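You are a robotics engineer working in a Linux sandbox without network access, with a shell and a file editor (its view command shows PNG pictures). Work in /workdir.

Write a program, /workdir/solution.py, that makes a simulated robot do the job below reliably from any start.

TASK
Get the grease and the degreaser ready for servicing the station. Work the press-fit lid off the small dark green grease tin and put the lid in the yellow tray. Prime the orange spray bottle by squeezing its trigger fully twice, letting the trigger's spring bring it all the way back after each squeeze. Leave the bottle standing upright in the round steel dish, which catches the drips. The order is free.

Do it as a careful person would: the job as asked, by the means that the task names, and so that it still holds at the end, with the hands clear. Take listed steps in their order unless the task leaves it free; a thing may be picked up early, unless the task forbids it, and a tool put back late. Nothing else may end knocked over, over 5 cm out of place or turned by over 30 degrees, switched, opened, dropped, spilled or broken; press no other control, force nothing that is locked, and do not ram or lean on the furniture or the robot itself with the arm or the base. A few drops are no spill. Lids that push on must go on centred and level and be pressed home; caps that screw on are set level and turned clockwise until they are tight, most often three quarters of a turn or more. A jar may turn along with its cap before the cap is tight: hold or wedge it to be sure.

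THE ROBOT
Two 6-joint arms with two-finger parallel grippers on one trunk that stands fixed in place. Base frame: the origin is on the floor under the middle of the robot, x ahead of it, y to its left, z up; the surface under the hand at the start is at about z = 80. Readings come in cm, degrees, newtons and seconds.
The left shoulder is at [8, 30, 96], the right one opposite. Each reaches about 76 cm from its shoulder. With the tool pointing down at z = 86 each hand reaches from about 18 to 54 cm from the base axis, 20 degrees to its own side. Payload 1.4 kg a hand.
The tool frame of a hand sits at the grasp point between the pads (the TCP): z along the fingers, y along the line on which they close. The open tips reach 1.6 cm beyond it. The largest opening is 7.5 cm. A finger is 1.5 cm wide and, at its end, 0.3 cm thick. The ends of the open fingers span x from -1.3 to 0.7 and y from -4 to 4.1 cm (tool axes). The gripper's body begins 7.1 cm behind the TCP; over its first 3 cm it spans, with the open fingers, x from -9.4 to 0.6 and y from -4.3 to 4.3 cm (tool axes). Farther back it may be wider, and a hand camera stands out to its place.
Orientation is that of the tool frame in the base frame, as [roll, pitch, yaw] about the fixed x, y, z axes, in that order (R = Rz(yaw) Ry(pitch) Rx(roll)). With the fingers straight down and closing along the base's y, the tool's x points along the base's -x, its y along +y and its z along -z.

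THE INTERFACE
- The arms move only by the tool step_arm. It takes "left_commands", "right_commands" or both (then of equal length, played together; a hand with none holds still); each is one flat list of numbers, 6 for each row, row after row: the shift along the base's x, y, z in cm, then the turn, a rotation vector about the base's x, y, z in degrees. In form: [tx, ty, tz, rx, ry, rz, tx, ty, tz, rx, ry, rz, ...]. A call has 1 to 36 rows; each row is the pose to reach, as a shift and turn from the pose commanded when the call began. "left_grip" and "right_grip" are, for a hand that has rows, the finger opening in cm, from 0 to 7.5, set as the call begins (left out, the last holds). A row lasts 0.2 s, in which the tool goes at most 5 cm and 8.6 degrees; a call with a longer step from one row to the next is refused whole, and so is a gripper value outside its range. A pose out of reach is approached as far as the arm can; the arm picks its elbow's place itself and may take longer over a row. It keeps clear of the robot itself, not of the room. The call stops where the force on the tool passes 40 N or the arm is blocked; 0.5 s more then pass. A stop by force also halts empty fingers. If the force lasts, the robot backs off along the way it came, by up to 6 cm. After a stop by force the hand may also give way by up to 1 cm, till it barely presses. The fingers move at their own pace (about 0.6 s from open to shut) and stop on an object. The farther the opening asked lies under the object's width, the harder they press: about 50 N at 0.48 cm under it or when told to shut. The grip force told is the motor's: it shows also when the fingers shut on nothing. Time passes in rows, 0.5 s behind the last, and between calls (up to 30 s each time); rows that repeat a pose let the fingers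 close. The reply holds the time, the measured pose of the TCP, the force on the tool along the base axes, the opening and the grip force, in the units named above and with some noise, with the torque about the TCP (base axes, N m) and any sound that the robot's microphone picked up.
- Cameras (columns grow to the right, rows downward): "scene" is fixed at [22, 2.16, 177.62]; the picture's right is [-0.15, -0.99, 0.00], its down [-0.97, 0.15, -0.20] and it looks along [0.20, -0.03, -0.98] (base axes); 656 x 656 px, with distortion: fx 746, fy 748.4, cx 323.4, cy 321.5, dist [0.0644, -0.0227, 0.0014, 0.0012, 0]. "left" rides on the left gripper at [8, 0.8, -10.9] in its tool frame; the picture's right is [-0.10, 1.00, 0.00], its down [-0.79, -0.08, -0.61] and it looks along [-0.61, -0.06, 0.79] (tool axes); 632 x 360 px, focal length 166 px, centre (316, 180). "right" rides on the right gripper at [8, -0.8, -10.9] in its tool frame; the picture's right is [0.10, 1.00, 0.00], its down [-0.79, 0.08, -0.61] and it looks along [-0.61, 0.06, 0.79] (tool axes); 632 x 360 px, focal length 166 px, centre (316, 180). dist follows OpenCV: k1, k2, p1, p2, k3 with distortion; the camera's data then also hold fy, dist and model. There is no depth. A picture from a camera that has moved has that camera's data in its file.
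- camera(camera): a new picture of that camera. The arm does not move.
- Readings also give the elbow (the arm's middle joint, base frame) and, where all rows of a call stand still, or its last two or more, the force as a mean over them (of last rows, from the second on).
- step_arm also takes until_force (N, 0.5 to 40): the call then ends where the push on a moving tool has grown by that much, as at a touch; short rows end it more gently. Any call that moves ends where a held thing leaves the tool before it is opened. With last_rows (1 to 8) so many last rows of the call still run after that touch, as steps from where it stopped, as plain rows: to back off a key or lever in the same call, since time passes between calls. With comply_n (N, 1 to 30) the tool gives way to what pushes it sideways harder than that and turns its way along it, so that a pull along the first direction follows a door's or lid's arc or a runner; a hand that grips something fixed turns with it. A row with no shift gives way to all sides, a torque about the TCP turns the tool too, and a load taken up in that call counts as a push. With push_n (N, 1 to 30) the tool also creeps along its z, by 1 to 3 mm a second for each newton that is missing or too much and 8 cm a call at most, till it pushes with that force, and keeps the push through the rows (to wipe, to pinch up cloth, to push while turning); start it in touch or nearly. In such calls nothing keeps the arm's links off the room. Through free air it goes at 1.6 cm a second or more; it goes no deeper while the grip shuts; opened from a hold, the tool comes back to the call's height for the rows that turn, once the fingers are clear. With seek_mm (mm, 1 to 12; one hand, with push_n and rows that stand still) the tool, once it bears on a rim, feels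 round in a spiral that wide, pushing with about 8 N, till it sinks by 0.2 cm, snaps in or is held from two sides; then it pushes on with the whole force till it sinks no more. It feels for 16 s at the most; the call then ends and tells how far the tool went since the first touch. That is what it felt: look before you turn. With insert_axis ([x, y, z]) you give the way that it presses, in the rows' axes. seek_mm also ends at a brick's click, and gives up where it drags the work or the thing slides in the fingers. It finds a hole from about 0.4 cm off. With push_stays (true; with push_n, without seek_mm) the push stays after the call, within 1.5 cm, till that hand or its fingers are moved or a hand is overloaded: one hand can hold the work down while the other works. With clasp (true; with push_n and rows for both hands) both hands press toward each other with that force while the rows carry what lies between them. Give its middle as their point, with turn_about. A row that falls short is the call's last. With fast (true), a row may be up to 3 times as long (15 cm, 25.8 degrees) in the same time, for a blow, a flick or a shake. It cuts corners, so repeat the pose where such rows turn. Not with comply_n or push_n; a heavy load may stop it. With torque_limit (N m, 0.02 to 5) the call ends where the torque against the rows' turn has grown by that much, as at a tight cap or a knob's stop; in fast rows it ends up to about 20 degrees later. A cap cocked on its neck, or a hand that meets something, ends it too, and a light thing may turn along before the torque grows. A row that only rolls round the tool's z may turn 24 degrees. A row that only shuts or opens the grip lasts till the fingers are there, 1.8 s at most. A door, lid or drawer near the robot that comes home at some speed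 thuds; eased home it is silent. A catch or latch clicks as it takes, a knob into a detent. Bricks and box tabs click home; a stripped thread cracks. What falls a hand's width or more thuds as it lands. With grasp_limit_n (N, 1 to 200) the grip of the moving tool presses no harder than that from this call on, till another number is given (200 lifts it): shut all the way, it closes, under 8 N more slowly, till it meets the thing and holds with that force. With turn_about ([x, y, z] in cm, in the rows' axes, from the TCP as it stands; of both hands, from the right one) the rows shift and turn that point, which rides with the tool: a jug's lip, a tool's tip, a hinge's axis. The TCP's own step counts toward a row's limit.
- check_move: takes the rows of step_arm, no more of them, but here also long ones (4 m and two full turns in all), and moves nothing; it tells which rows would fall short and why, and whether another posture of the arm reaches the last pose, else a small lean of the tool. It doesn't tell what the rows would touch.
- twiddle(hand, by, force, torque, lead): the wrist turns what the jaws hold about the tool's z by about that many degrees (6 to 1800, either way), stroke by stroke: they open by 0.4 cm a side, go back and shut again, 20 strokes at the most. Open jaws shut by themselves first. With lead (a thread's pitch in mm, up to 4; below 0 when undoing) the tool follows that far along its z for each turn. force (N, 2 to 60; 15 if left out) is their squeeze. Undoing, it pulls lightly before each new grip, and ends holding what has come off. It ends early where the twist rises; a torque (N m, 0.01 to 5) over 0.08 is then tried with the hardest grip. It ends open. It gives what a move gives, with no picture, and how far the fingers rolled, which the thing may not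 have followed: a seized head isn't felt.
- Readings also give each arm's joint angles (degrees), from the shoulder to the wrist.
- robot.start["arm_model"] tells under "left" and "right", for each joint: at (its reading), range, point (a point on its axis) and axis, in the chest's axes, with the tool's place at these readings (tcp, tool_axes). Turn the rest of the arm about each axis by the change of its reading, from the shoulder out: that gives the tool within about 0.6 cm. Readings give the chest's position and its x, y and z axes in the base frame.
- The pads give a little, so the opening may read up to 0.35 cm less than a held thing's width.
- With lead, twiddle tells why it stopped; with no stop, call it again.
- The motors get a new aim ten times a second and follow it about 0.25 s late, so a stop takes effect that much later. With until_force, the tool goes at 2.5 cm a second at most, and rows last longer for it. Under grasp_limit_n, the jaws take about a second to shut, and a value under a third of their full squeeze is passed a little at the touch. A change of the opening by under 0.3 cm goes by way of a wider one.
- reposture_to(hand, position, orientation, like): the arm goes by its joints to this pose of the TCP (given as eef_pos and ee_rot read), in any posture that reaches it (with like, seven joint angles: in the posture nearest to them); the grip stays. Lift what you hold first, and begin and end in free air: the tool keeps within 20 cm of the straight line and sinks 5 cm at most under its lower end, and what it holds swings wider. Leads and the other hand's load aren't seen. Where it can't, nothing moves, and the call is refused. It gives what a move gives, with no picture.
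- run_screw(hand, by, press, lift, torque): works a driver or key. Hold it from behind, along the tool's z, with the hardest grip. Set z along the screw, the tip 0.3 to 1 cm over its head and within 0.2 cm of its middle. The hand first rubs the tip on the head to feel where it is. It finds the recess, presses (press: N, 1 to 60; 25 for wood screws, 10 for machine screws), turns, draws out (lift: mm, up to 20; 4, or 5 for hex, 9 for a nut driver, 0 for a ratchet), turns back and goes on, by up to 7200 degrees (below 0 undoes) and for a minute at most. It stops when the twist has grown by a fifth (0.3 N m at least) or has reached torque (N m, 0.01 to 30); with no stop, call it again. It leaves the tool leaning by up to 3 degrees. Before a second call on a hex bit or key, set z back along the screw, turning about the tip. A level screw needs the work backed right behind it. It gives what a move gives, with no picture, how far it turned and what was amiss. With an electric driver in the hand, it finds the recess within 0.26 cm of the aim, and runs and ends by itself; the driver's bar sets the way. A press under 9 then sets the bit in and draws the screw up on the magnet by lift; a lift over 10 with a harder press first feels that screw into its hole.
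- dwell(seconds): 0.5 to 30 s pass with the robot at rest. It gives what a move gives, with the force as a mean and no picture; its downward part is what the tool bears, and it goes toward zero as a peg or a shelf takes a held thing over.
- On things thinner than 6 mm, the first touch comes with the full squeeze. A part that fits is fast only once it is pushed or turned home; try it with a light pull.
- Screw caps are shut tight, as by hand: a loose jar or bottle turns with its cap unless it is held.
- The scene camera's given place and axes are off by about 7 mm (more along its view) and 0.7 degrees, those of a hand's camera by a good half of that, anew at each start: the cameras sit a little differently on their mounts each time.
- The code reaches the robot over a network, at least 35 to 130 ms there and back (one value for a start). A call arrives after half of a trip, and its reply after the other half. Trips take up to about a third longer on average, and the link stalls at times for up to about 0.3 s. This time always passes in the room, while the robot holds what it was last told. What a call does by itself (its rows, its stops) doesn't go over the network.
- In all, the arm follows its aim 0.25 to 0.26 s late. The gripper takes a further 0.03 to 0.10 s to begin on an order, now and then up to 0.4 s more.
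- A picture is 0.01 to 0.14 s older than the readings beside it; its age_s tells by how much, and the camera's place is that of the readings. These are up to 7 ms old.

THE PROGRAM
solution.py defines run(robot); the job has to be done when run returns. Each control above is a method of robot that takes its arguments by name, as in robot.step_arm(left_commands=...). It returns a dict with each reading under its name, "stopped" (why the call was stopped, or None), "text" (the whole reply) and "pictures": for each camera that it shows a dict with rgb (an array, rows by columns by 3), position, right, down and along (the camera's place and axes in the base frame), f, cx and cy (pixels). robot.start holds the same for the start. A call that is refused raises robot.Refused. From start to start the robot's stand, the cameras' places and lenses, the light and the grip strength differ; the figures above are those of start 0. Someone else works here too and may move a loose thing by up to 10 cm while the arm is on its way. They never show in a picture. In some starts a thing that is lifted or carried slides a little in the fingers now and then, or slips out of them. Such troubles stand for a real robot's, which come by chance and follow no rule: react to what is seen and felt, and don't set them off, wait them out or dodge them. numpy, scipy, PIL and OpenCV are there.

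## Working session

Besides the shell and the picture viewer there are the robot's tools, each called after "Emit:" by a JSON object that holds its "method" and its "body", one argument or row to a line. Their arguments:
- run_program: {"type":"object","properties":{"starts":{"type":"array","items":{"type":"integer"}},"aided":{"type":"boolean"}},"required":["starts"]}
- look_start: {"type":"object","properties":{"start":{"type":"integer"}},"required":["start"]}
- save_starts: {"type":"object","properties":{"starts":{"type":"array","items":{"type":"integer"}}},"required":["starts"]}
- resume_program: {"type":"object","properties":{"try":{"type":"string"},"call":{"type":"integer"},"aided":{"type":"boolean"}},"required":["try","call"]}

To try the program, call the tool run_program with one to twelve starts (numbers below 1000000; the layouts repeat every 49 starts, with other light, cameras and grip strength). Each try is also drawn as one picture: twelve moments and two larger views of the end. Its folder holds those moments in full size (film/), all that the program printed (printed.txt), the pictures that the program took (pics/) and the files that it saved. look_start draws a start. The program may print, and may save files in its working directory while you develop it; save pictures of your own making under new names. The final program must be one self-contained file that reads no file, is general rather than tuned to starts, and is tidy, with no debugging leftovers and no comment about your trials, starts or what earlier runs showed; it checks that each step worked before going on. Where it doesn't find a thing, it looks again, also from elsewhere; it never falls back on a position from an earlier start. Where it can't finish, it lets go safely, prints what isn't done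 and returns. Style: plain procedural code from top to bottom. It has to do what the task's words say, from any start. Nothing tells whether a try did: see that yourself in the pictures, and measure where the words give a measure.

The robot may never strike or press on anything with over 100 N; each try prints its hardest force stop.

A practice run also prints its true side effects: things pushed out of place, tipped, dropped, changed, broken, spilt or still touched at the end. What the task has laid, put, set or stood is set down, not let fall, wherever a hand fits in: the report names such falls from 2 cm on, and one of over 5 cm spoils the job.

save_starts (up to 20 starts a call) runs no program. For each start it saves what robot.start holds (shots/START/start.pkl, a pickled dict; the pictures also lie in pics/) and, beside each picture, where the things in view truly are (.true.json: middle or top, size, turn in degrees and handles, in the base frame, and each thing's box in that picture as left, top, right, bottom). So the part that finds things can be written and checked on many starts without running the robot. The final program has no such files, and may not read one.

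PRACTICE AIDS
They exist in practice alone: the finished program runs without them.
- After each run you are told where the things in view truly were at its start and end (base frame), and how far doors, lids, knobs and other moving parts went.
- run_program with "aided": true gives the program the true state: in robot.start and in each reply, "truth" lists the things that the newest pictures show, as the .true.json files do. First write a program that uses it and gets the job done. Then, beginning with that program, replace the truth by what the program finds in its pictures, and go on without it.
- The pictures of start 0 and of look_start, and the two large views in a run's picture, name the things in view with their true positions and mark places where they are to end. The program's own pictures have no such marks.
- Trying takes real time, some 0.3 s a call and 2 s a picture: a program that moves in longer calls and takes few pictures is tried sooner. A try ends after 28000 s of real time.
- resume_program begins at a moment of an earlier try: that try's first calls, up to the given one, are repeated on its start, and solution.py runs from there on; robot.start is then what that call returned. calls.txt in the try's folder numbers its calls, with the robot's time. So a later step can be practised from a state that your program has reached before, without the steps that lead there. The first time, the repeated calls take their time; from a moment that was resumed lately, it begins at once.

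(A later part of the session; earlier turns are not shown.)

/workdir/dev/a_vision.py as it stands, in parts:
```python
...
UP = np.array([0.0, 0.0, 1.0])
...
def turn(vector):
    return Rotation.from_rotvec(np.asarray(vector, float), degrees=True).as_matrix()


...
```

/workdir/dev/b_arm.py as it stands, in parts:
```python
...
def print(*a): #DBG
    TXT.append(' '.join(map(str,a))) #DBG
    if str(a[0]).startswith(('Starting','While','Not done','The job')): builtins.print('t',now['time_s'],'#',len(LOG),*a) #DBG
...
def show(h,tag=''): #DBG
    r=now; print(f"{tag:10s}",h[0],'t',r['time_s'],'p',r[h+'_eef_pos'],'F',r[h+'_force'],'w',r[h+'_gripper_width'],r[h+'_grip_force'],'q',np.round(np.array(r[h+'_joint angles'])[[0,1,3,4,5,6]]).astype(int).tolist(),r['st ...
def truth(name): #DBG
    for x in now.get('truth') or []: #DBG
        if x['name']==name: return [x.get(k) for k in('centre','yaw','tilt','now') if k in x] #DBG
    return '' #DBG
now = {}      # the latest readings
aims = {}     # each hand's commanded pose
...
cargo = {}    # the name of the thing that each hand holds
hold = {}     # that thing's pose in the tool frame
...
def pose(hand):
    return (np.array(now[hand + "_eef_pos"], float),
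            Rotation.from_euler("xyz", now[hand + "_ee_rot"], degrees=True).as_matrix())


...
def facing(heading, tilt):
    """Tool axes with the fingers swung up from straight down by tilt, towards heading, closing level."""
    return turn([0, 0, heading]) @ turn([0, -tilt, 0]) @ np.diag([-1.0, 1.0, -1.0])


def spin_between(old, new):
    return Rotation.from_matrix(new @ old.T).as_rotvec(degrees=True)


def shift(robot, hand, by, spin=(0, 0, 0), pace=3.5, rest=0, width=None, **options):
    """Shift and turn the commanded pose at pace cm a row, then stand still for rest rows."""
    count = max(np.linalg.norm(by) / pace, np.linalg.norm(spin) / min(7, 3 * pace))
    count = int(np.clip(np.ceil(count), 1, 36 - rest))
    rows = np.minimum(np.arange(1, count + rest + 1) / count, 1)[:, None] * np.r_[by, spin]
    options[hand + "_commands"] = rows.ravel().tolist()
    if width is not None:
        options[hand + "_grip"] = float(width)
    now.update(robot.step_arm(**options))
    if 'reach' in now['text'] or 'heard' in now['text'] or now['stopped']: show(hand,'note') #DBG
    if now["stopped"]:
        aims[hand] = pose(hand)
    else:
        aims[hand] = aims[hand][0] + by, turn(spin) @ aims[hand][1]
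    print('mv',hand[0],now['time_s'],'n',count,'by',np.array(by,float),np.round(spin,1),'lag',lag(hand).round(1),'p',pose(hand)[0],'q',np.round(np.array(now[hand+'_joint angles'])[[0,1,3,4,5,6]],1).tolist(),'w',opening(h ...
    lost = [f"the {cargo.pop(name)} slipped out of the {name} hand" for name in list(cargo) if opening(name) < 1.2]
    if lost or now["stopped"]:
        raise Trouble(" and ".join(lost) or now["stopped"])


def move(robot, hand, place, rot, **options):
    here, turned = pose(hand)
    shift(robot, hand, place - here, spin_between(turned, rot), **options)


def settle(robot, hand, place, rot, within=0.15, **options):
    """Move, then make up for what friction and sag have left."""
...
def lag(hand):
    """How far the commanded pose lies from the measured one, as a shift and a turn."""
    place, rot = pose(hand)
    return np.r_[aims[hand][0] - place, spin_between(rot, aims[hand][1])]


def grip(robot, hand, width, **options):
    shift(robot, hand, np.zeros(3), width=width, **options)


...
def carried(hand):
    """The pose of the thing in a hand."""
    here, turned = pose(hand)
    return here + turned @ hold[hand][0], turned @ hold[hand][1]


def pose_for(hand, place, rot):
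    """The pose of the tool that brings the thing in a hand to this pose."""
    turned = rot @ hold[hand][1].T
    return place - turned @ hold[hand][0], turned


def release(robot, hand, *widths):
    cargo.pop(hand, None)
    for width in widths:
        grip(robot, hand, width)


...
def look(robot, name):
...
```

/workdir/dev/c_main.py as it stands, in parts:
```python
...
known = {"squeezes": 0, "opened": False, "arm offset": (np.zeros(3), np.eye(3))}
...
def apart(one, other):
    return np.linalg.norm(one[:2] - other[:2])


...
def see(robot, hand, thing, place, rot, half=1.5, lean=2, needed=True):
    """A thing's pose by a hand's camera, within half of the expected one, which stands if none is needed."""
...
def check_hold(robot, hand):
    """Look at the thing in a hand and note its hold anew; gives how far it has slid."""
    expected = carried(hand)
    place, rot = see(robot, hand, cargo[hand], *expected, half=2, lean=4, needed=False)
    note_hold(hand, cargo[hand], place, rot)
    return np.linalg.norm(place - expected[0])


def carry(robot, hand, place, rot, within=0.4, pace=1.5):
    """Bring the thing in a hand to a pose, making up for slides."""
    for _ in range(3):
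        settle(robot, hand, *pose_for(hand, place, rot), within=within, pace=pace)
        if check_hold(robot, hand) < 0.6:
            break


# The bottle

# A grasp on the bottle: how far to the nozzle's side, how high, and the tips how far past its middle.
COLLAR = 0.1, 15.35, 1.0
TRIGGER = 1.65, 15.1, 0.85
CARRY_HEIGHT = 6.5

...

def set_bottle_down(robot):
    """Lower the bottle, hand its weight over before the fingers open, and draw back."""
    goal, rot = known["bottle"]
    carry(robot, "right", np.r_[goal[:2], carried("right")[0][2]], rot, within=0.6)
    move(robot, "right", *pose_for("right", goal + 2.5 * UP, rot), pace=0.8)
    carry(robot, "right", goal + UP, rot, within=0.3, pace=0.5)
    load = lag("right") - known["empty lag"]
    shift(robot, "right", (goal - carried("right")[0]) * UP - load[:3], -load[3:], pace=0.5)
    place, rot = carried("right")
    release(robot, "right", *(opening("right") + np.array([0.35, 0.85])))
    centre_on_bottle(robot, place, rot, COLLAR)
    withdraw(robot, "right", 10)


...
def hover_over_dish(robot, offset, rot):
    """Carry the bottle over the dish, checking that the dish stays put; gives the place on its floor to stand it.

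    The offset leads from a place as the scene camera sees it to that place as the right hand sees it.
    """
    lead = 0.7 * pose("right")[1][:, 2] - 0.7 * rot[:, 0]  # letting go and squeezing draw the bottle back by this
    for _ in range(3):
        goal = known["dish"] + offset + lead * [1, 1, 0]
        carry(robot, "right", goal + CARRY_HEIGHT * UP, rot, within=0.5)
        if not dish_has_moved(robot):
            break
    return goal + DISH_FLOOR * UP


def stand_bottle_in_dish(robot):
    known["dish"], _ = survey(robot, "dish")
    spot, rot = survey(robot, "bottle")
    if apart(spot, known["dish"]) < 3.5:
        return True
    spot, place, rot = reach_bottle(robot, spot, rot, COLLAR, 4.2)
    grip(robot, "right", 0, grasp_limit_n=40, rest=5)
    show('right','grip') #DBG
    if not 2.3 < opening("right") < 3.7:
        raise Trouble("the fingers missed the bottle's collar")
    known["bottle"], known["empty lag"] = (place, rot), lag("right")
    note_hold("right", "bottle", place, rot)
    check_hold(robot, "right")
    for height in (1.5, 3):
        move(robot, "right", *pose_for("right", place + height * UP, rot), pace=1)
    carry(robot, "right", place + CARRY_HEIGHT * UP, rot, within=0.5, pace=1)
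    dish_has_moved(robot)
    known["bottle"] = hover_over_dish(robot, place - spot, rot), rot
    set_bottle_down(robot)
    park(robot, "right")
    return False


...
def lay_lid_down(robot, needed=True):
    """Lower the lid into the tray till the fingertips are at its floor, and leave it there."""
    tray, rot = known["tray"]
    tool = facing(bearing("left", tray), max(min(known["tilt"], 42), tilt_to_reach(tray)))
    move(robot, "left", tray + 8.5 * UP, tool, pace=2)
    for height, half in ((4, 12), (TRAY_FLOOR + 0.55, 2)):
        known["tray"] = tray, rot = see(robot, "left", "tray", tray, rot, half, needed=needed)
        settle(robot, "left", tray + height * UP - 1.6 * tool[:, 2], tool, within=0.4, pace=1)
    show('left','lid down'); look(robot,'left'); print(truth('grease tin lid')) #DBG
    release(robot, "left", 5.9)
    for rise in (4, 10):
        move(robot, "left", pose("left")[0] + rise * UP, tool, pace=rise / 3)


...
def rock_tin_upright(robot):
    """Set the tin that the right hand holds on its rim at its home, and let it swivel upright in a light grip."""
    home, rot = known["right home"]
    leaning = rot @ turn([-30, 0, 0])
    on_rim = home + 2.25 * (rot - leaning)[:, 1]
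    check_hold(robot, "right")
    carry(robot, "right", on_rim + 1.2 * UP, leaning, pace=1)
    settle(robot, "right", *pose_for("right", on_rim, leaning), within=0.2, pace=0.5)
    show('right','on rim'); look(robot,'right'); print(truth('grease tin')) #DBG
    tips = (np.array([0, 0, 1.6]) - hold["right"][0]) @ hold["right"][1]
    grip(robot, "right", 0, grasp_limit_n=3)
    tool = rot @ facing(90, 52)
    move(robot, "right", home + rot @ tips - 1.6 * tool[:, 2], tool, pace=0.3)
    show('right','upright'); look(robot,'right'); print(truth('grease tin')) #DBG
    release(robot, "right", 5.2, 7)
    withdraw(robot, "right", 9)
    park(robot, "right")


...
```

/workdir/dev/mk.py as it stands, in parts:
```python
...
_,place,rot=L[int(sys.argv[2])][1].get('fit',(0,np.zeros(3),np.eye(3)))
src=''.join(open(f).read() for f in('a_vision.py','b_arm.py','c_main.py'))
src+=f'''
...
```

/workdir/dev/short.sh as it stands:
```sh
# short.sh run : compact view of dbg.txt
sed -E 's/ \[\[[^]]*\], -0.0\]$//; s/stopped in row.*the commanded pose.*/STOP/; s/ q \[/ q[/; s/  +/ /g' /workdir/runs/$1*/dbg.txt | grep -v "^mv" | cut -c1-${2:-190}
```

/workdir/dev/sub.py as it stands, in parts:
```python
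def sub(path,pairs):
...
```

```bash
cd /workdir/dev; cp c_main.py c_main_024.py; cp b_arm.py b_arm_024.py; python - <<'E'
from sub import sub
sub('b_arm.py',[(('def shift(robot','    if width is not None'),'''def shift(robot, hand, by, spin=(0, 0, 0), via=(), pace=3.5, rest=0, width=None, **options):
    """Shift and turn the commanded pose at pace cm a row, by way of other shifts and turns, then rest some rows."""
    rows, before = [np.zeros(6)], aims[hand]
    for stop in [*via, np.r_[by, spin]]:
        leg = stop - rows[-1]
        count = max(np.linalg.norm(leg[:3]) / pace, np.linalg.norm(leg[3:]) / min(7, 3 * pace))
        count = int(np.clip(np.ceil(count), 1, (36 - rest) // (len(via) + 1)))
        rows += list(np.linspace(rows[-1], stop, count + 1)[1:])
    options[hand + "_commands"] = np.ravel(rows[1:] + rest * rows[-1:]).tolist()
'''),
(('    if now["stopped"]:\n        aims',"    print('mv'"),'''    aims[hand] = before[0] + by, turn(spin) @ before[1]
    sagged = cargo.get(hand) == "bottle" and "blocked" in (now["stopped"] or "")
    if sagged:  # the command has fallen back to the trailing tool, which has then sunk by as much again
        trail = lag(hand) / 2
        aims[hand] = pose(hand)[0] + trail[:3], turn(trail[3:]) @ pose(hand)[1]
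    elif now["stopped"]:
        aims[hand] = pose(hand)
'''),
('if lost or now["stopped"]:','if lost or now["stopped"] and not sagged:')])
sub('c_main.py',[(('def set_bottle_down','    place, rot = carried("right")\n    release'),'''def heave_bottle(robot, place, rot):
    """Carry the bottle in few brisk moves: the arm trails so far under it that a slow finish counts as blocked."""
    for _ in range(4):
        if np.linalg.norm(carried("right")[0] - place) > 1.2:
            move(robot, "right", *pose_for("right", place, rot), pace=1.5)
            check_hold(robot, "right")


def set_bottle_down(robot):
    """Lower the bottle, hand its weight over before the fingers open, and draw back."""
    goal, rot = known["bottle"]
    heave_bottle(robot, np.r_[goal[:2], carried("right")[0][2]], rot)
    (here, turned), (place, tool) = pose("right"), pose_for("right", goal, rot)
    lowered = np.r_[place - here, spin_between(turned, tool)]
    relieved = lowered + known["empty lag"] - lag("right")
    shift(robot, "right", relieved[:3], relieved[3:], via=[lowered - [0, 0, 0.5, 0, 0, 0]], pace=0.6)
    check_hold(robot, "right")
'''),
('''carry(robot, "right", goal + CARRY_HEIGHT * UP, rot, within=0.5)''','''heave_bottle(robot, goal + CARRY_HEIGHT * UP, rot)'''),
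('''carry(robot, "right", place + CARRY_HEIGHT * UP, rot, within=0.5, pace=1)''','''heave_bottle(robot, place + CARRY_HEIGHT * UP, rot)'''),
('CARRY_HEIGHT = 6.5','CARRY_HEIGHT = 7')])
E
cat sub.py; sed -n 48,80p b_arm.py; for r in 024_start4 024_start9 024_start15 024_start19 024_start20 024_start22 024_start18; do echo $r; sh short.sh $r | grep -E "l tray|anew"; done
```

```text
def sub(path,pairs):
    s=open(path).read()
    for a,b in pairs:
        if type(a) is tuple:
            i=s.index(a[0]); j=s.index(a[1],i) if a[1] else len(s); s=s[:i]+b+s[j:]
        else:
            assert s.count(a)==1,(path,s.count(a),a)
            s=s.replace(a,b)
    open(path,'w').write(s)


def shift(robot, hand, by, spin=(0, 0, 0), via=(), pace=3.5, rest=0, width=None, **options):
    """Shift and turn the commanded pose at pace cm a row, by way of other shifts and turns, then rest some rows."""
    rows, before = [np.zeros(6)], aims[hand]
    for stop in [*via, np.r_[by, spin]]:
        leg = stop - rows[-1]
        count = max(np.linalg.norm(leg[:3]) / pace, np.linalg.norm(leg[3:]) / min(7, 3 * pace))
        count = int(np.clip(np.ceil(count), 1, (36 - rest) // (len(via) + 1)))
        rows += list(np.linspace(rows[-1], stop, count + 1)[1:])
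    options[hand + "_commands"] = np.ravel(rows[1:] + rest * rows[-1:]).tolist()
    if width is not None:
        options[hand + "_grip"] = float(width)
    now.update(robot.step_arm(**options))
    if 'reach' in now['text'] or 'heard' in now['text'] or now['stopped']: show(hand,'note') #DBG
    aims[hand] = before[0] + by, turn(spin) @ before[1]
    sagged = cargo.get(hand) == "bottle" and "blocked" in (now["stopped"] or "")
    if sagged:  # the command has fallen back to the trailing tool, which has then sunk by as much again
        trail = lag(hand) / 2
        aims[hand] = pose(hand)[0] + trail[:3], turn(trail[3:]) @ pose(hand)[1]
    elif now["stopped"]:
        aims[hand] = pose(hand)
    print('mv',hand[0],now['time_s'],'n',count,'by',np.array(by,float),np.round(spin,1),'lag',lag(hand).round(1),'p',pose(hand)[0],'q',np.round(np.array(now[hand+'_joint angles'])[[0,1,3,4,5,6]],1).tolist(),'w',opening(hand)) #DBG
    lost = [f"the {cargo.pop(name)} slipped out of the {name} hand" for name in list(cargo) if opening(name) < 1.2]
    if lost or now["stopped"] and not sagged:
        raise Trouble(" and ".join(lost) or now["stopped"])


def move(robot, hand, place, rot, **options):
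    here, turned = pose(hand)
    shift(robot, hand, place - here, spin_between(turned, rot), **options)


024_start4
see#67 t 258.4 l tray [51.63 28.18 79.26] [2.3 0.81] -1 | 0.70 d 1.2 tip [-0.02 -1.31 8.03] w 4.58 [[51.0, 28.0, 80.6], -90.0, 0]
see#68 t 264.2 l tray [52.15 28.8 78.6 ] [ 0.36 11.96] -2 | 0.44 d 1.0 tip [-0.58 -1.58 4.46] w 4.58 [[51.0, 28.0, 80.6], -90.0, 0]
Starting a step anew: the left camera did not find the tray where it was expected
see#70 t 266.6 l tray [51.59 28.07 79.19] [2.56 0.36] -1 | 0.61 d 0.1 tip [0.37 0.01 6.84] w 4.58 [[51.0, 28.0, 80.6], -90.0, 0]
see#71 t 271.1 l tray [51.97 28.72 78.81] [-0.37 12.91] -3 | 0.44 d 0.8 tip [-0.43 -1.56 3.88] w 4.58 [[51.0, 28.0, 80.6], -90.0, 0]
024_start9
see#58 t 213.6 l tray [57.69 22.92 79.69] [2.72 0.01] -1 | 0.64 d 2.0 tip [-2.09 0.53 6.93] w 4.57 [[56.0, 23.0, 80.6], -90.0, 0]
see#59 t 218.5 l tray [56.67 23.23 78.34] [6.73 0.76] -1 | 0.69 d 1.7 tip [ 0.66 -0.44 5.65] w 4.57 [[56.0, 23.0, 80.6], -90.0, 0]
024_start15
see#49 t 184.9 l tray [57.12 22.64 79.87] [1.09 1.83] -0 | 0.62 d 1.9 tip [-0.92 -1.23 6.24] w 4.59 [[56.0, 23.0, 80.6], -90.0, 0]
see#50 t 189.0 l tray [57.52 23.29 78.88] [1.89 6.87] 2 | 0.40 d 1.3 tip [-0.7 -1.21 4.78] w 4.59 [[56.0, 23.0, 80.6], -90.0, 0]
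Starting a step anew: the left camera did not find the tray where it was expected
see#52 t 191.3 l tray [56.91 22.8 79.76] [0.92 1.42] 0 | 0.64 d 0.3 tip [ 1.04 -0.49 7.02] w 4.59 [[56.0, 23.0, 80.6], -90.0, 0]
see#53 t 194.8 l tray [56.87 22.99 79.52] [ 7.7 -0.73] 2 | 0.41 d 0.3 tip [-0.55 0. 3.95] w 4.59 [[56.0, 23.0, 80.6], -90.0, 0]
024_start19
see#54 t 203.4 l tray [50.95 17.59 79.18] [ 8.28 -2.31] 2 | 0.55 d 1.5 tip [-0.97 1.48 7.89] w 4.57 [[51.0, 18.0, 80.6], -90.0, 0]
see#55 t 207.9 l tray [50.9 17.98 79.3 ] [ 9.63 -5.03] 3 | 0.43 d 0.4 tip [-0.6 -0.04 3.84] w 4.57 [[51.0, 18.0, 80.6], -90.0, 0]
Starting a step anew: the left camera did not find the tray where it was expected
see#57 t 209.8 l tray [50.78 17.92 79.16] [10.72 -4.52] 3 | 0.44 d 0.4 tip [-0.54 0.12 6.28] w 4.57 [[51.0, 18.0, 80.6], -90.0, 0]
see#58 t 213.8 l tray [51.61 17.97 78.98] [4.59 3.89] 1 | 0.48 d 0.8 tip [-1.12 -0.6 3.86] w 4.57 [[51.0, 18.0, 80.6], -90.0, 0]
024_start20
see#54 t 191.4 l tray [46.97 17.65 79.56] [-0.57 1.63] -1 | 0.65 d 1.7 tip [-0.85 0.42 8.19] w 4.59 [[46.0, 18.0, 80.6], -90.0, 0]
see#55 t 195.9 l tray [46.74 17.61 79.71] [-0.69 0.88] -1 | 0.56 d 0.3 tip [ 0.23 -0.04 3.63] w 4.59 [[46.0, 18.0, 80.6], -90.0, 0]
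024_start22
see#50 t 185.8 l tray [51.69 28.39 79.11] [ 3.53 -0.24] -4 | 0.74 d 0.9 tip [-0.04 -0.23 8.53] w 4.57 [[51.0, 28.0, 80.6], -90.0, 0]
see#51 t 191.2 l tray [51.3 28.33 79.17] [ 2.8 -0.41] -4 | 0.59 d 0.4 tip [0.09 0.15 3.79] w 4.57 [[51.0, 28.0, 80.6], -90.0, 0]
024_start18
Starting a step anew: STOP
see#58 t 234.6 l tray [46.7 22.84 79.52] [ 0.85 -0.09] 0 | 0.75 d 1.0 tip [ 1.57 -0.67 8.42] w 4.54 [[46.0, 23.0, 80.6], -90.0, 0]
see#59 t 238.6 l tray [46.88 23.18 79.39] [-0.82 7.25] 1 | 0.57 d 0.4 tip [-0.27 -0.85 4.43] w 4.54 [[46.0, 23.0, 80.6], -90.0, 0]
```

```bash
cd /workdir/dev; for r in 024_start4 024_start9 024_start15 024_start19 024_start20 024_start22 024_start18; do echo $r; sh short.sh $r | grep -A1 -E "^lid down"; done; cat fits.py; python fits.py 024_start4 67 68 70 71
```

```text
024_start4
lid down l t 273.2 p [51.17, 28.06, 81.92] F [-1.1, -0.3, 3.2] w 4.58 56.0 q[2, 38, 91, 31, 90, 0] 
[[51.5, 28.1, 81.6], -59.0, 3]
024_start9
lid down l t 220.8 p [56.0, 23.26, 80.95] F [0.7, -0.5, 2.6] w 4.57 52.6 q[8, 42, 90, 17, 90, 0] 
[[56.1, 22.9, 81.7], -60.0, 7]
024_start15
lid down l t 198.4 p [56.32, 22.89, 82.31] F [-0.9, 0.4, 3.2] w 4.59 57.1 q[8, 40, 90, 17, 90, 0] 
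[[56.8, 22.8, 81.8], -60.0, 2]
024_start19
lid down l t 218.3 p [51.31, 18.05, 81.64] F [-0.6, -0.2, 3.4] w 4.57 56.5 q[15, 38, 94, 23, 90, -1] 
[[51.6, 17.6, 81.1], -64.0, 5]
024_start20
lid down l t 197.9 p [46.36, 17.71, 82.19] F [-3.1, 1.2, 2.9] w 4.59 49.4 q[17, 32, 100, 28, 90, 1] 
[[46.5, 18.0, 81.7], -65.0, 2]
024_start22
lid down l t 193.4 p [50.9, 28.43, 81.85] F [1.4, 0.3, 1.6] w 4.57 55.8 q[2, 38, 92, 30, 90, 0] 
[[50.9, 28.2, 81.8], -59.0, 4]
024_start18
lid down l t 241.9 p [46.39, 23.21, 82.07] F [-5.4, 0.5, 3.1] w 4.54 53.4 q[10, 29, 105, 25, 90, -1] ['stops so far: 3']
[[46.5, 23.2, 81.6], -63.0, 2]
import sys; from ut import *
exec(open('a_vision.py').read())
L=load(sys.argv[1]); idx=[int(a) for a in sys.argv[2:]] or [i for i,l in enumerate(L) if 'fit' in l[1]]
tiles=[]
for i in idx:
    n,c,r,rgb=L[i]; c=dict(c,rgb=rgb)
    if 'fit' in c:
        parts,place,rot=c['fit']; pts,pix,_=outline(c,parts,place,rot); m=pix if len(pix) else np.array([[316,180.]])
        ctr=(m.min(0)+m.max(0))/2; half=max((m.max(0)-m.min(0)).max()*.8,30)
    else: pix=np.zeros((0,2)); ctr=np.array([316,200]); half=80
    s=160/half; A=np.array([[s,0,160-s*ctr[0]],[0,s,160-s*ctr[1]]])
    im=cv2.warpAffine((255*(rgb/255)**.6).astype('u1'),A,(320,320),flags=cv2.INTER_CUBIC)
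    for p in pix@A[:,:2].T+A[:,2]: cv2.circle(im,tuple(int(round(v)) for v in p),1,(255,0,0),-1)
    cv2.putText(im,f'{i} {n}',(3,14),0,.5,(0,0,255),1); tiles.append(im)
while len(tiles)%4: tiles.append(tiles[0]*0)
save(np.vstack([np.hstack(tiles[k:k+4]) for k in range(0,len(tiles),4)]))
```

View /workdir/z.png

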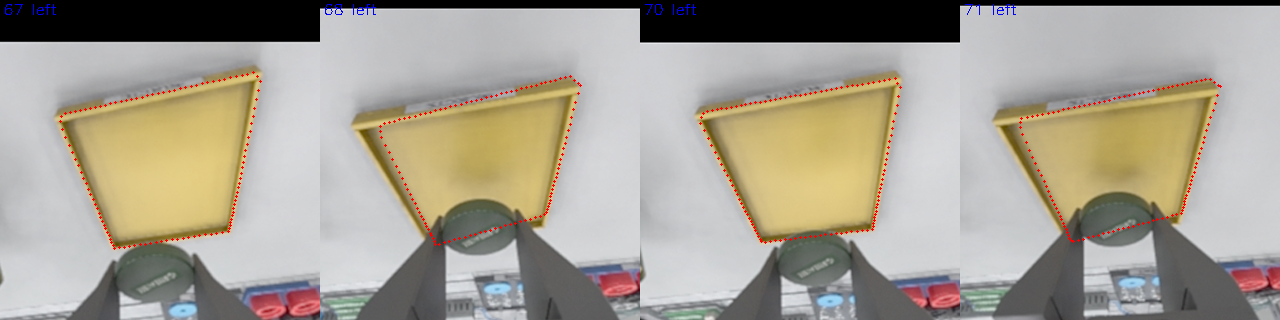

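```bash
cd /workdir/dev; python - <<'E'
from sub import sub
sub('c_main.py',[(('    move(robot, "left", tray + 8.5 * UP, tool, pace=2)\n',"    show('left','lid down')"),'''    for _ in range(3):
        move(robot, "left", tray + 8.5 * UP, tool, pace=2)
        before = tray
        known["tray"] = tray, rot = see(robot, "left", "tray", tray, rot, half=12, needed=needed)
        if apart(tray, before) < 3:
            break
    for height in (3, TRAY_FLOOR + 0.1):
        settle(robot, "left", tray + height * UP - 1.6 * tool[:, 2], tool, within=0.5, pace=1)
''')])
E
for r in 024_start4 024_start9 024_start15 024_start19 024_start20 024_start22 024_start18; do echo $r; sh short.sh $r 170 | grep -A1 -B0 -E "^(on rim|upright)"| grep -v "^--"; sh short.sh $r | grep -E "r open tin" | tail -2;  sh short.sh $r | grep "find.*open tin" | tail -1 | sed 's/.*\[\[/[[/'; done; cat x_tin.py
```

```text
024_start4
on rim r t 285.1 p [54.59, 15.2, 81.66] F [-3.5, -3.6, 4.9] w 4.34 56.0 q[40, 64, 61, 0, 77, -10] 
[[54.6, 16.3, 83.2], -88.0, 28]
upright r t 289.2 p [54.43, 15.06, 81.6] F [-2.6, -4.0, 4.0] w 4.37 5.6 q[40, 66, 54, 9, 78, -10] 
[[54.6, 16.1, 83.2], -88.0, 24]
see#73 t 276.9 r open tin [51.37 11.79 81.98] [13.37 22.42] -32 | 0.86 d 0.1 tip [-0.04 0.84 0.99] w 4.34 [[51.0, 12.9, 84.8], -86.0, 25]
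see#74 t 280.3 r open tin [54.57 15.13 80.91] [16.97 25.33] -34 | 0.82 d 0.1 tip [-0.03 0.76 0.94] w 4.34 [[54.5, 16.0, 83.6], -88.0, 30]
[[53.6, 14.7, 82.5], -91.0, 0]
024_start9
on rim r t 236.1 p [59.34, 10.36, 82.78] F [3.1, 2.8, 10.4] w 4.33 52.7 q[33, 64, 61, -3, 72, -5] 
[[60.0, 10.7, 83.5], -88.0, 28]
upright r t 239.7 p [59.66, 10.69, 82.54] F [-4.3, -2.7, 4.7] w 4.39 5.3 q[33, 66, 56, 2, 71, -8] 
[[60.4, 11.1, 83.3], -86.0, 29]
see#61 t 226.7 r open tin [50.06 8.85 81.35] [23.86 18.1 ] -37 | 0.85 d 0.2 tip [0.01 0.87 1.23] w 4.33 [[50.9, 9.2, 83.3], -84.0, 30]
see#62 t 230.9 r open tin [59.04 10.54 81.88] [21.02 17.91] -38 | 0.82 d 0.1 tip [0.01 0.84 1.19] w 4.33 [[59.8, 10.8, 83.9], -87.0, 28]
[[58.8, 8.7, 82.5], -121.0, 0]
024_start15
on rim r t 209.8 p [58.76, 10.08, 82.77] F [-1.4, 0.4, 0.9] w 4.35 57.1 q[34, 63, 60, 2, 74, -9] 
[[59.5, 11.2, 83.2], -85.0, 28]
upright r t 212.4 p [58.52, 9.68, 82.75] F [-6.0, -3.2, 2.7] w 4.45 8.0 q[34, 63, 57, 8, 74, -9] 
[[59.3, 10.9, 83.3], -84.0, 31]
see#55 t 201.9 r open tin [50.3 8.99 82.02] [20.57 19.39] -39 | 0.92 d 0.0 tip [0.02 0.56 1.05] w 4.35 [[51.0, 9.8, 84.0], -84.0, 29]
see#56 t 205.7 r open tin [58.63 10.19 82.09] [19.53 21.07] -38 | 0.95 d 0.0 tip [0.02 0.56 1.05] w 4.35 [[59.2, 11.1, 84.1], -84.0, 30]
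[[57.8, 8.6, 82.5], -64.0, 0]
024_start19
on rim r t 230.1 p [55.22, 5.98, 81.77] F [0.2, -0.3, 4.5] w 4.38 56.4 q[33, 51, 86, -12, 77, -10] 
[[55.0, 6.6, 83.2], -86.0, 28]
upright r t 233.1 p [54.49, 5.34, 80.79] F [-7.1, -4.2, 5.5] w 4.39 2.2 q[33, 52, 82, -3, 78, -10] 
[[54.1, 5.8, 82.5], -99.0, 0]
see#60 t 222.2 r open tin [49.37 3.67 80.58] [13.02 26.24] -36 | 0.89 d 0.0 tip [0.02 0.9 1.24] w 4.38 [[48.9, 4.5, 83.5], -83.0, 29]
see#61 t 225.3 r open tin [54.74 5.53 80.52] [20.29 22.89] -41 | 0.80 d 0.1 tip [0. 0.84 1.23] w 4.38 [[54.5, 6.3, 83.4], -86.0, 30]
[[54.1, 5.8, 82.5], -99.0, 0]
024_start20
on rim r t 210.8 p [49.78, 5.23, 81.99] F [2.0, 0.9, 3.5] w 4.36 48.4 q[36, 42, 104, -24, 80, -6] 
[[50.1, 6.0, 83.2], -88.0, 28]
upright r t 214.5 p [48.92, 4.4, 80.99] F [-2.9, -1.6, 2.9] w 4.39 2.1 q[36, 42, 101, -14, 80, -6] 
[[49.1, 5.0, 82.5], -96.0, 0]
see#57 t 203.2 r open tin [46.8 1.9 82.42] [12.14 29.73] -35 | 0.85 d 0.1 tip [0. 0.71 1.29] w 4.36 [[46.7, 3.0, 85.1], -83.0, 33]
see#58 t 206.0 r open tin [49.41 4.95 80.97] [19.82 21.42] -42 | 0.86 d 0.0 tip [-0.01 0.7 1.27] w 4.36 [[49.6, 5.7, 83.7], -87.0, 29]
[[49.1, 5.0, 82.5], -96.0, 0]
024_start22
on rim r t 206.4 p [53.92, 15.65, 82.77] F [3.0, 2.6, 3.2] w 4.33 56.0 q[41, 61, 67, -6, 76, -9] 
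[[54.0, 16.5, 83.4], -88.0, 28]
upright r t 210.2 p [53.84, 15.28, 82.7] F [-10.4, -8.9, 4.0] w 4.38 6.2 q[40, 62, 62, 2, 76, -9] 
[[53.9, 16.3, 83.3], -87.0, 31]
see#53 t 198.8 r open tin [50.96 11. 81.87] [ 5.55 30.45] -25 | 0.89 d 0.2 tip [0.03 0.94 1.33] w 4.33 [[50.6, 12.3, 83.8], -83.0, 33]
see#54 t 202.2 r open tin [53.72 15.4 82.01] [15.14 23.28] -33 | 0.87 d 0.0 tip [0.05 0.95 1.34] w 4.33 [[53.9, 16.3, 84.1], -88.0, 29]
[[52.7, 14.6, 82.5], -94.0, 0]
024_start18
on rim r t 253.7 p [47.99, 11.49, 85.0] F [-2.7, -2.9, 1.6] w 4.33 52.6 q[42, 43, 101, -29, 81, -4] ['stops so far: 3']
[[49.6, 11.1, 83.6], -88.0, 29]
upright r t 257.5 p [47.69, 11.35, 84.71] F [-3.0, -2.6, -0.8] w 4.41 6.4 q[42, 43, 97, -19, 81, -4] ['stops so far: 3']
[[49.3, 10.9, 83.3], -86.0, 34]
see#61 t 248.0 r open tin [45.42 8.49 84.47] [ 7.12 26.28] -33 | 0.85 d 0.1 tip [0.01 0.85 0.96] w 4.33 [[46.6, 8.1, 84.2], -84.0, 34]
see#62 t 251.6 r open tin [48.1 11.77 84.94] [14.39 17.12] -38 | 0.85 d 0.1 tip [0.02 0.93 1.04] w 4.33 [[49.6, 11.2, 84.8], -88.0, 28]
[[47.4, 7.7, 82.5], -67.0, 0]
def body(robot,place,rot):
    known['dish']=survey(robot,'dish')[0]
    try:
        open_tin(robot); put_lid_in_tray(robot)
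    finally: dump(robot)
```

```bash
cd /workdir; grep -E " (236\.[0-9]) s" runs/024_start9/calls.txt; grep -E " (209\.[89]|210.0) s" runs/024_start15/calls.txt; grep -E " (253\.[789]) s" runs/024_start18/calls.txt; grep -E " (206\.[456]) s" runs/024_start22/calls.txt; cat > solution.py <<'E'
import numpy as np
def run(robot):
    def tin(tag,r):
        c=robot.camera(camera='right')
        print(tag,r['right_gripper_width'],r['right_grip_force'],r['right_eef_pos'],[[x[k] for k in('centre','yaw','tilt')] for x in c['truth'] if x['name']=='grease tin'])
    tin('start',robot.start)
    for w in (4.7,5.4,7):
        tin(w,robot.step_arm(right_commands=[0]*18,right_grip=w))
E
```

```text
208 236.1 s step_arm
209 236.2 s camera
182 209.8 s step_arm
183 209.9 s camera
214 253.7 s step_arm
215 253.9 s camera
178 206.4 s step_arm
179 206.6 s camera
```

Emit:
{"method": "resume_program", "body": {
  "try": "024_start9",
  "call": 209,
  "aided": true
}}

```text
start 9: the program ran to its end; ended at 238 s after 7 calls; force stops 0; side effects: none; picture: runs/035_start9/film.png
truly, at the start (base frame, cm): grease tin middle [58.2, 9.0, 82.5], turned -90.0 degrees; degreaser bottle trigger middle [55.2, -1.1, 98.0], turned to -0.0 degrees (shut 0.0, open 20.0); degreaser bottle middle [55.2, -4.2, 91.2], turned -90.0 degrees; parts dish top [58.0, -21.0, 81.4], turned -90.0 degrees; reject tray middle [56.0, 23.0, 80.6], turned -90.0 degrees; steel parts dish middle [58.0, -21.0, 82.1], turned -90.0 degrees; grease tin lid middle [58.2, 9.0, 84.8], turned -90.0 degrees; spare end cap middle [76.5, 28.7, 80.7], turned -90.0 degrees; wide-bore cylinder body middle [76.6, 35.5, 81.5], turned 82.0 degrees; spare end cap middle [76.5, 23.7, 80.7], turned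 -90.0 degrees; wide-bore cylinder body middle [76.4, 40.4, 81.5], turned -136.0 degrees; wide-bore cylinder body middle [76.5, 45.7, 81.5], turned 46.0 degrees; upper coils middle [81.5, 27.5, 81.7], slid to 0.0 (shut 0.0, open 0.8); coil spring middle [81.5, 27.5, 80.9], turned -12.0 degrees; upper coils middle [81.2, 22.5, 81.7], slid to 0.0 (shut 0.0, open 0.8); wide-bore cylinder body middle [76.5, 50.3, 81.5], turned -99.0 degrees
truly, at the end (base frame, cm): grease tin middle [57.8, 7.7, 82.5], turned -119.0 degrees; degreaser bottle trigger middle [56.6, -16.7, 99.4], turned to -0.0 degrees (shut 0.0, open 20.0); degreaser bottle middle [57.2, -19.7, 92.6], turned -79.0 degrees; parts dish top [58.0, -21.0, 81.4], turned -90.0 degrees; reject tray middle [55.9, 22.4, 80.6], turned -90.0 degrees; grease tin lid middle [56.0, 22.6, 80.8], turned -59.0 degrees; spare end cap middle [76.5, 23.7, 80.7], turned -90.0 degrees; upper coils middle [81.2, 22.5, 81.7], slid to 0.0 (shut 0.0, open 0.8); coil spring middle [81.2, 22.5, 80.9], turned 76.0 degrees; spare end cap middle [76.5, 28.7, 80.7], turned -90.0 degrees; upper coils middle [81.7, 25.0, 81.7], slid to 0.0 (shut 0.0, open 0.8); coil spring middle [81.7, 25.0, 80.9], turned -173.0 degrees; tray of spare parts middle [81.5, 26.2, 80.6], turned -90.0 degrees; upper coils middle [81.5, 27.5, 81.7], slid to 0.0 (shut 0.0, open 0.8); coil spring middle [81.5, 27.5, 80.9], turned -12.0 degrees; steel parts dish middle [58.0, -21.0, 82.1], turned -90.0 degrees
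truly, parts that move: degreaser bottle trigger turns from 0 (shut) to 20 (open) degrees: -0 at the start, -0 to 20 on the way, -0 at the end; upper coils slides from 0 (shut) to 8 (open) mm: 0 at the start, 0 to 0 on the way, 0 at the end; spring feeder slide slides from 0 (shut) to 66 (open) mm: 0 at the start, 0 to 0 on the way, 0 at the end
start 4.31 52.6 [59.27, 10.38, 82.78] [[[59.9, 10.7, 83.5], -85.0, 37]]
4.7 4.74 0.0 [59.26, 10.4, 82.76] [[[57.8, 7.7, 82.5], -119.0, 0]]
5.4 5.39 0.0 [59.25, 10.4, 82.76] [[[57.8, 7.7, 82.5], -119.0, 0]]
7 7.04 0.1 [59.25, 10.4, 82.76] [[[57.8, 7.7, 82.5], -119.0, 0]]
```

Emit:
{"method": "resume_program", "body": {
  "try": "024_start18",
  "call": 215,
  "aided": true
}}

```text
start 18: the program ran to its end; ended at 258 s after 7 calls; force stops 0; side effects: grease tin tipped; grease tin was pushed out of place; picture: runs/036_start18/film.png
truly, at the start (base frame, cm): grease tin middle [48.2, 9.0, 82.5], turned -90.0 degrees; degreaser bottle trigger middle [45.2, -1.1, 98.0], turned to -0.0 degrees (shut 0.0, open 20.0); degreaser bottle middle [45.2, -4.2, 91.2], turned -90.0 degrees; parts dish top [48.0, -21.0, 81.4], turned -90.0 degrees; reject tray middle [46.0, 23.0, 80.6], turned -90.0 degrees; steel parts dish middle [48.0, -21.0, 82.1], turned -90.0 degrees; grease tin lid middle [48.2, 9.0, 84.8], turned -90.0 degrees; spare end cap middle [66.5, 28.7, 80.7], turned -90.0 degrees; wide-bore cylinder body middle [66.6, 35.5, 81.5], turned 82.0 degrees; spare end cap middle [66.5, 23.7, 80.7], turned -90.0 degrees; wide-bore cylinder body middle [66.4, 40.4, 81.5], turned -136.0 degrees; wide-bore cylinder body middle [66.5, 45.7, 81.5], turned 46.0 degrees; upper coils middle [71.5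, 29.9, 81.7], slid to 0.0 (shut 0.0, open 0.8); upper coils middle [71.5, 27.5, 81.7], slid to 0.0 (shut 0.0, open 0.8); coil spring middle [71.5, 29.9, 80.9], turned 153.0 degrees; coil spring middle [71.5, 27.5, 80.9], turned -12.0 degrees
truly, at the end (base frame, cm): grease tin middle [50.7, 12.6, 82.2], turned -34.0 degrees; degreaser bottle trigger middle [48.3, -16.0, 99.4], turned to -0.0 degrees (shut 0.0, open 20.0); degreaser bottle middle [48.6, -19.0, 92.6], turned -86.0 degrees; parts dish top [48.0, -21.0, 81.4], turned -90.0 degrees; grease tin lid middle [53.5, 17.8, 81.1], turned -44.0 degrees; reject tray middle [46.0, 23.0, 80.6], turned -90.0 degrees; spare end cap middle [66.5, 23.7, 80.7], turned -90.0 degrees; upper coils middle [71.2, 22.5, 81.7], slid to 0.0 (shut 0.0, open 0.8); coil spring middle [71.2, 22.5, 80.9], turned 76.0 degrees; spare end cap middle [66.5, 28.7, 80.7], turned -90.0 degrees; upper coils middle [71.7, 25.0, 81.7], slid to 0.0 (shut 0.0, open 0.8); coil spring middle [71.7, 25.0, 80.9], turned -173.0 degrees; tray of spare parts middle [71.5, 26.2, 80.6], turned -90.0 degrees; upper coils middle [71.5, 27.5, 81.7], slid to 0.0 (shut 0.0, open 0.8); coil spring middle [71.5, 27.5, 80.9], turned -12.0 degrees; upper coils middle [71.5, 29.9, 81.7], slid to 0.0 (shut 0.0, open 0.8)
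truly, parts that move: degreaser bottle trigger turns from 0 (shut) to 20 (open) degrees: -0 at the start, -0 to 20 on the way, -0 at the end; upper coils slides from 0 (shut) to 8 (open) mm: 0 at the start, 0 to 0 on the way, 0 at the end; spring feeder slide slides from 0 (shut) to 66 (open) mm: 0 at the start, 0 to 0 on the way, 0 at the end
start 4.31 51.8 [48.07, 11.51, 85.17] [[[50.1, 11.7, 83.3], -71.0, 64]]
4.7 4.73 0.2 [48.11, 11.54, 85.26] [[[50.7, 12.6, 82.2], -34.0, 89]]
5.4 5.42 0.0 [48.21, 11.68, 85.5] [[[50.7, 12.6, 82.2], -34.0, 89]]
7 7.03 0.1 [48.35, 11.76, 85.74] [[[50.7, 12.6, 82.2], -34.0, 89]]
```

```bash
cd /workdir/dev; python - <<'E'
from sub import sub
sub('c_main.py',[(('    tips = (np.array([0, 0, 1.6]) - hold["right"][0])','    release(robot, "right", 5.2, 7)'),'''    tips, unpressed = (np.array([0, 0, 1.6]) - hold["right"][0]) @ hold["right"][1], lag("right")
    grip(robot, "right", 0, grasp_limit_n=3)
    tool = rot @ facing(90, 50)
    for _ in range(6):
        move(robot, "right", home + rot @ tips - 1.6 * tool[:, 2] - 0.3 * UP, tool, pace=0.4)
        here, turned = pose("right")
        halfway = rot @ turn([-14, 0, 0])
        _, leaning = see(robot, "right", "open tin", here + 1.6 * turned[:, 2] - halfway @ tips, halfway,
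                         half=1, lean=10, needed=False)
        print('   lean',spin_between(rot,leaning)@rot,lag('right'),now['right_grip_force']) #DBG
        if spin_between(rot, leaning) @ rot[:, 0] > -7:
            break
    ease = 0.7 * (unpressed - lag("right"))
    shift(robot, "right", ease[:3], ease[3:], pace=1)
    show('right','upright'); look(robot,'right'); print(truth('grease tin')) #DBG
''')])
E
cat a_vision.py b_arm.py c_main.py > ../solution.py; python -c "import ast;ast.parse(open('../solution.py').read())"; cat t_sum.py
```

```text
from ut import *; import sys,glob,re
def tr(r,n):
    for x in r.get('truth') or []:
        if x['name']==n: return x
for d in sorted(glob.glob(f'/workdir/runs/{sys.argv[1]}_*'),key=lambda s:int(s.split('start')[1])):
    T=open(d+'/dbg.txt').read().split('\n'); out=[]
    L=pickle.load(open(d+'/log.pkl','rb'))
    trig=[tr(l[2],'degreaser bottle trigger') for l in L if l[0]=='right']
    seq=[round(t['now']) for t in trig if t and 'now' in t]; seq=[a for a,b in zip(seq,[None]+seq) if a!=b]
    sq=[re.search(r' w ([0-9.]+)',t).group(1)+('c' if 'click' in t else '') for t in T if t.startswith('squeeze')]
    gr=[t.split()[1]+re.search(r' w ([0-9.]+)',t).group(1) for t in T if t.startswith('grip')]
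    gaps=[t.split()[1] for t in T if t.startswith('   gap')]
    tin=[tr(l[2],'grease tin') for l in L if l[0]=='right' and tr(l[2],'grease tin') and tr(l[2],'grease tin').get('tilt',0)>15]
    zs=[t['centre'][2]-80-2.5*np.cos(np.radians(t['tilt']))-2.25*np.sin(np.radians(t['tilt'])) for t in tin]
    lens=min([l[1]['position'][2]-80 for l in L if l[0]=='right'])
    up=[T[i+1] for i,t in enumerate(T) if t.startswith('upright')]; ld=[T[i+1] for i,t in enumerate(T) if t.startswith('lid down')]
    low=min([float(t.split('| ')[1].split()[0]) for t in T if t.startswith('see')])
    print(d.split('/')[-1],'trig',seq,*sq,'|',*gr,'| pull',len(gaps),'| gap %.1f..%.1f lean %d..%d'%(min(zs),max(zs),min(t['tilt'] for t in tin),max(t['tilt'] for t in tin)) if tin else '','lens %.1f'%lens,'| up',*[u.split(']')[0].split(',')[-1]+u.split(',')[-1][:-1] for u in up],'| lid',*[u.split(']')[0].split(',')[-1]+u.split(',')[-1][:-1] for u in ld],'| low %.2f'%low,'reach',sum('out of reach' in t for t in T))
```

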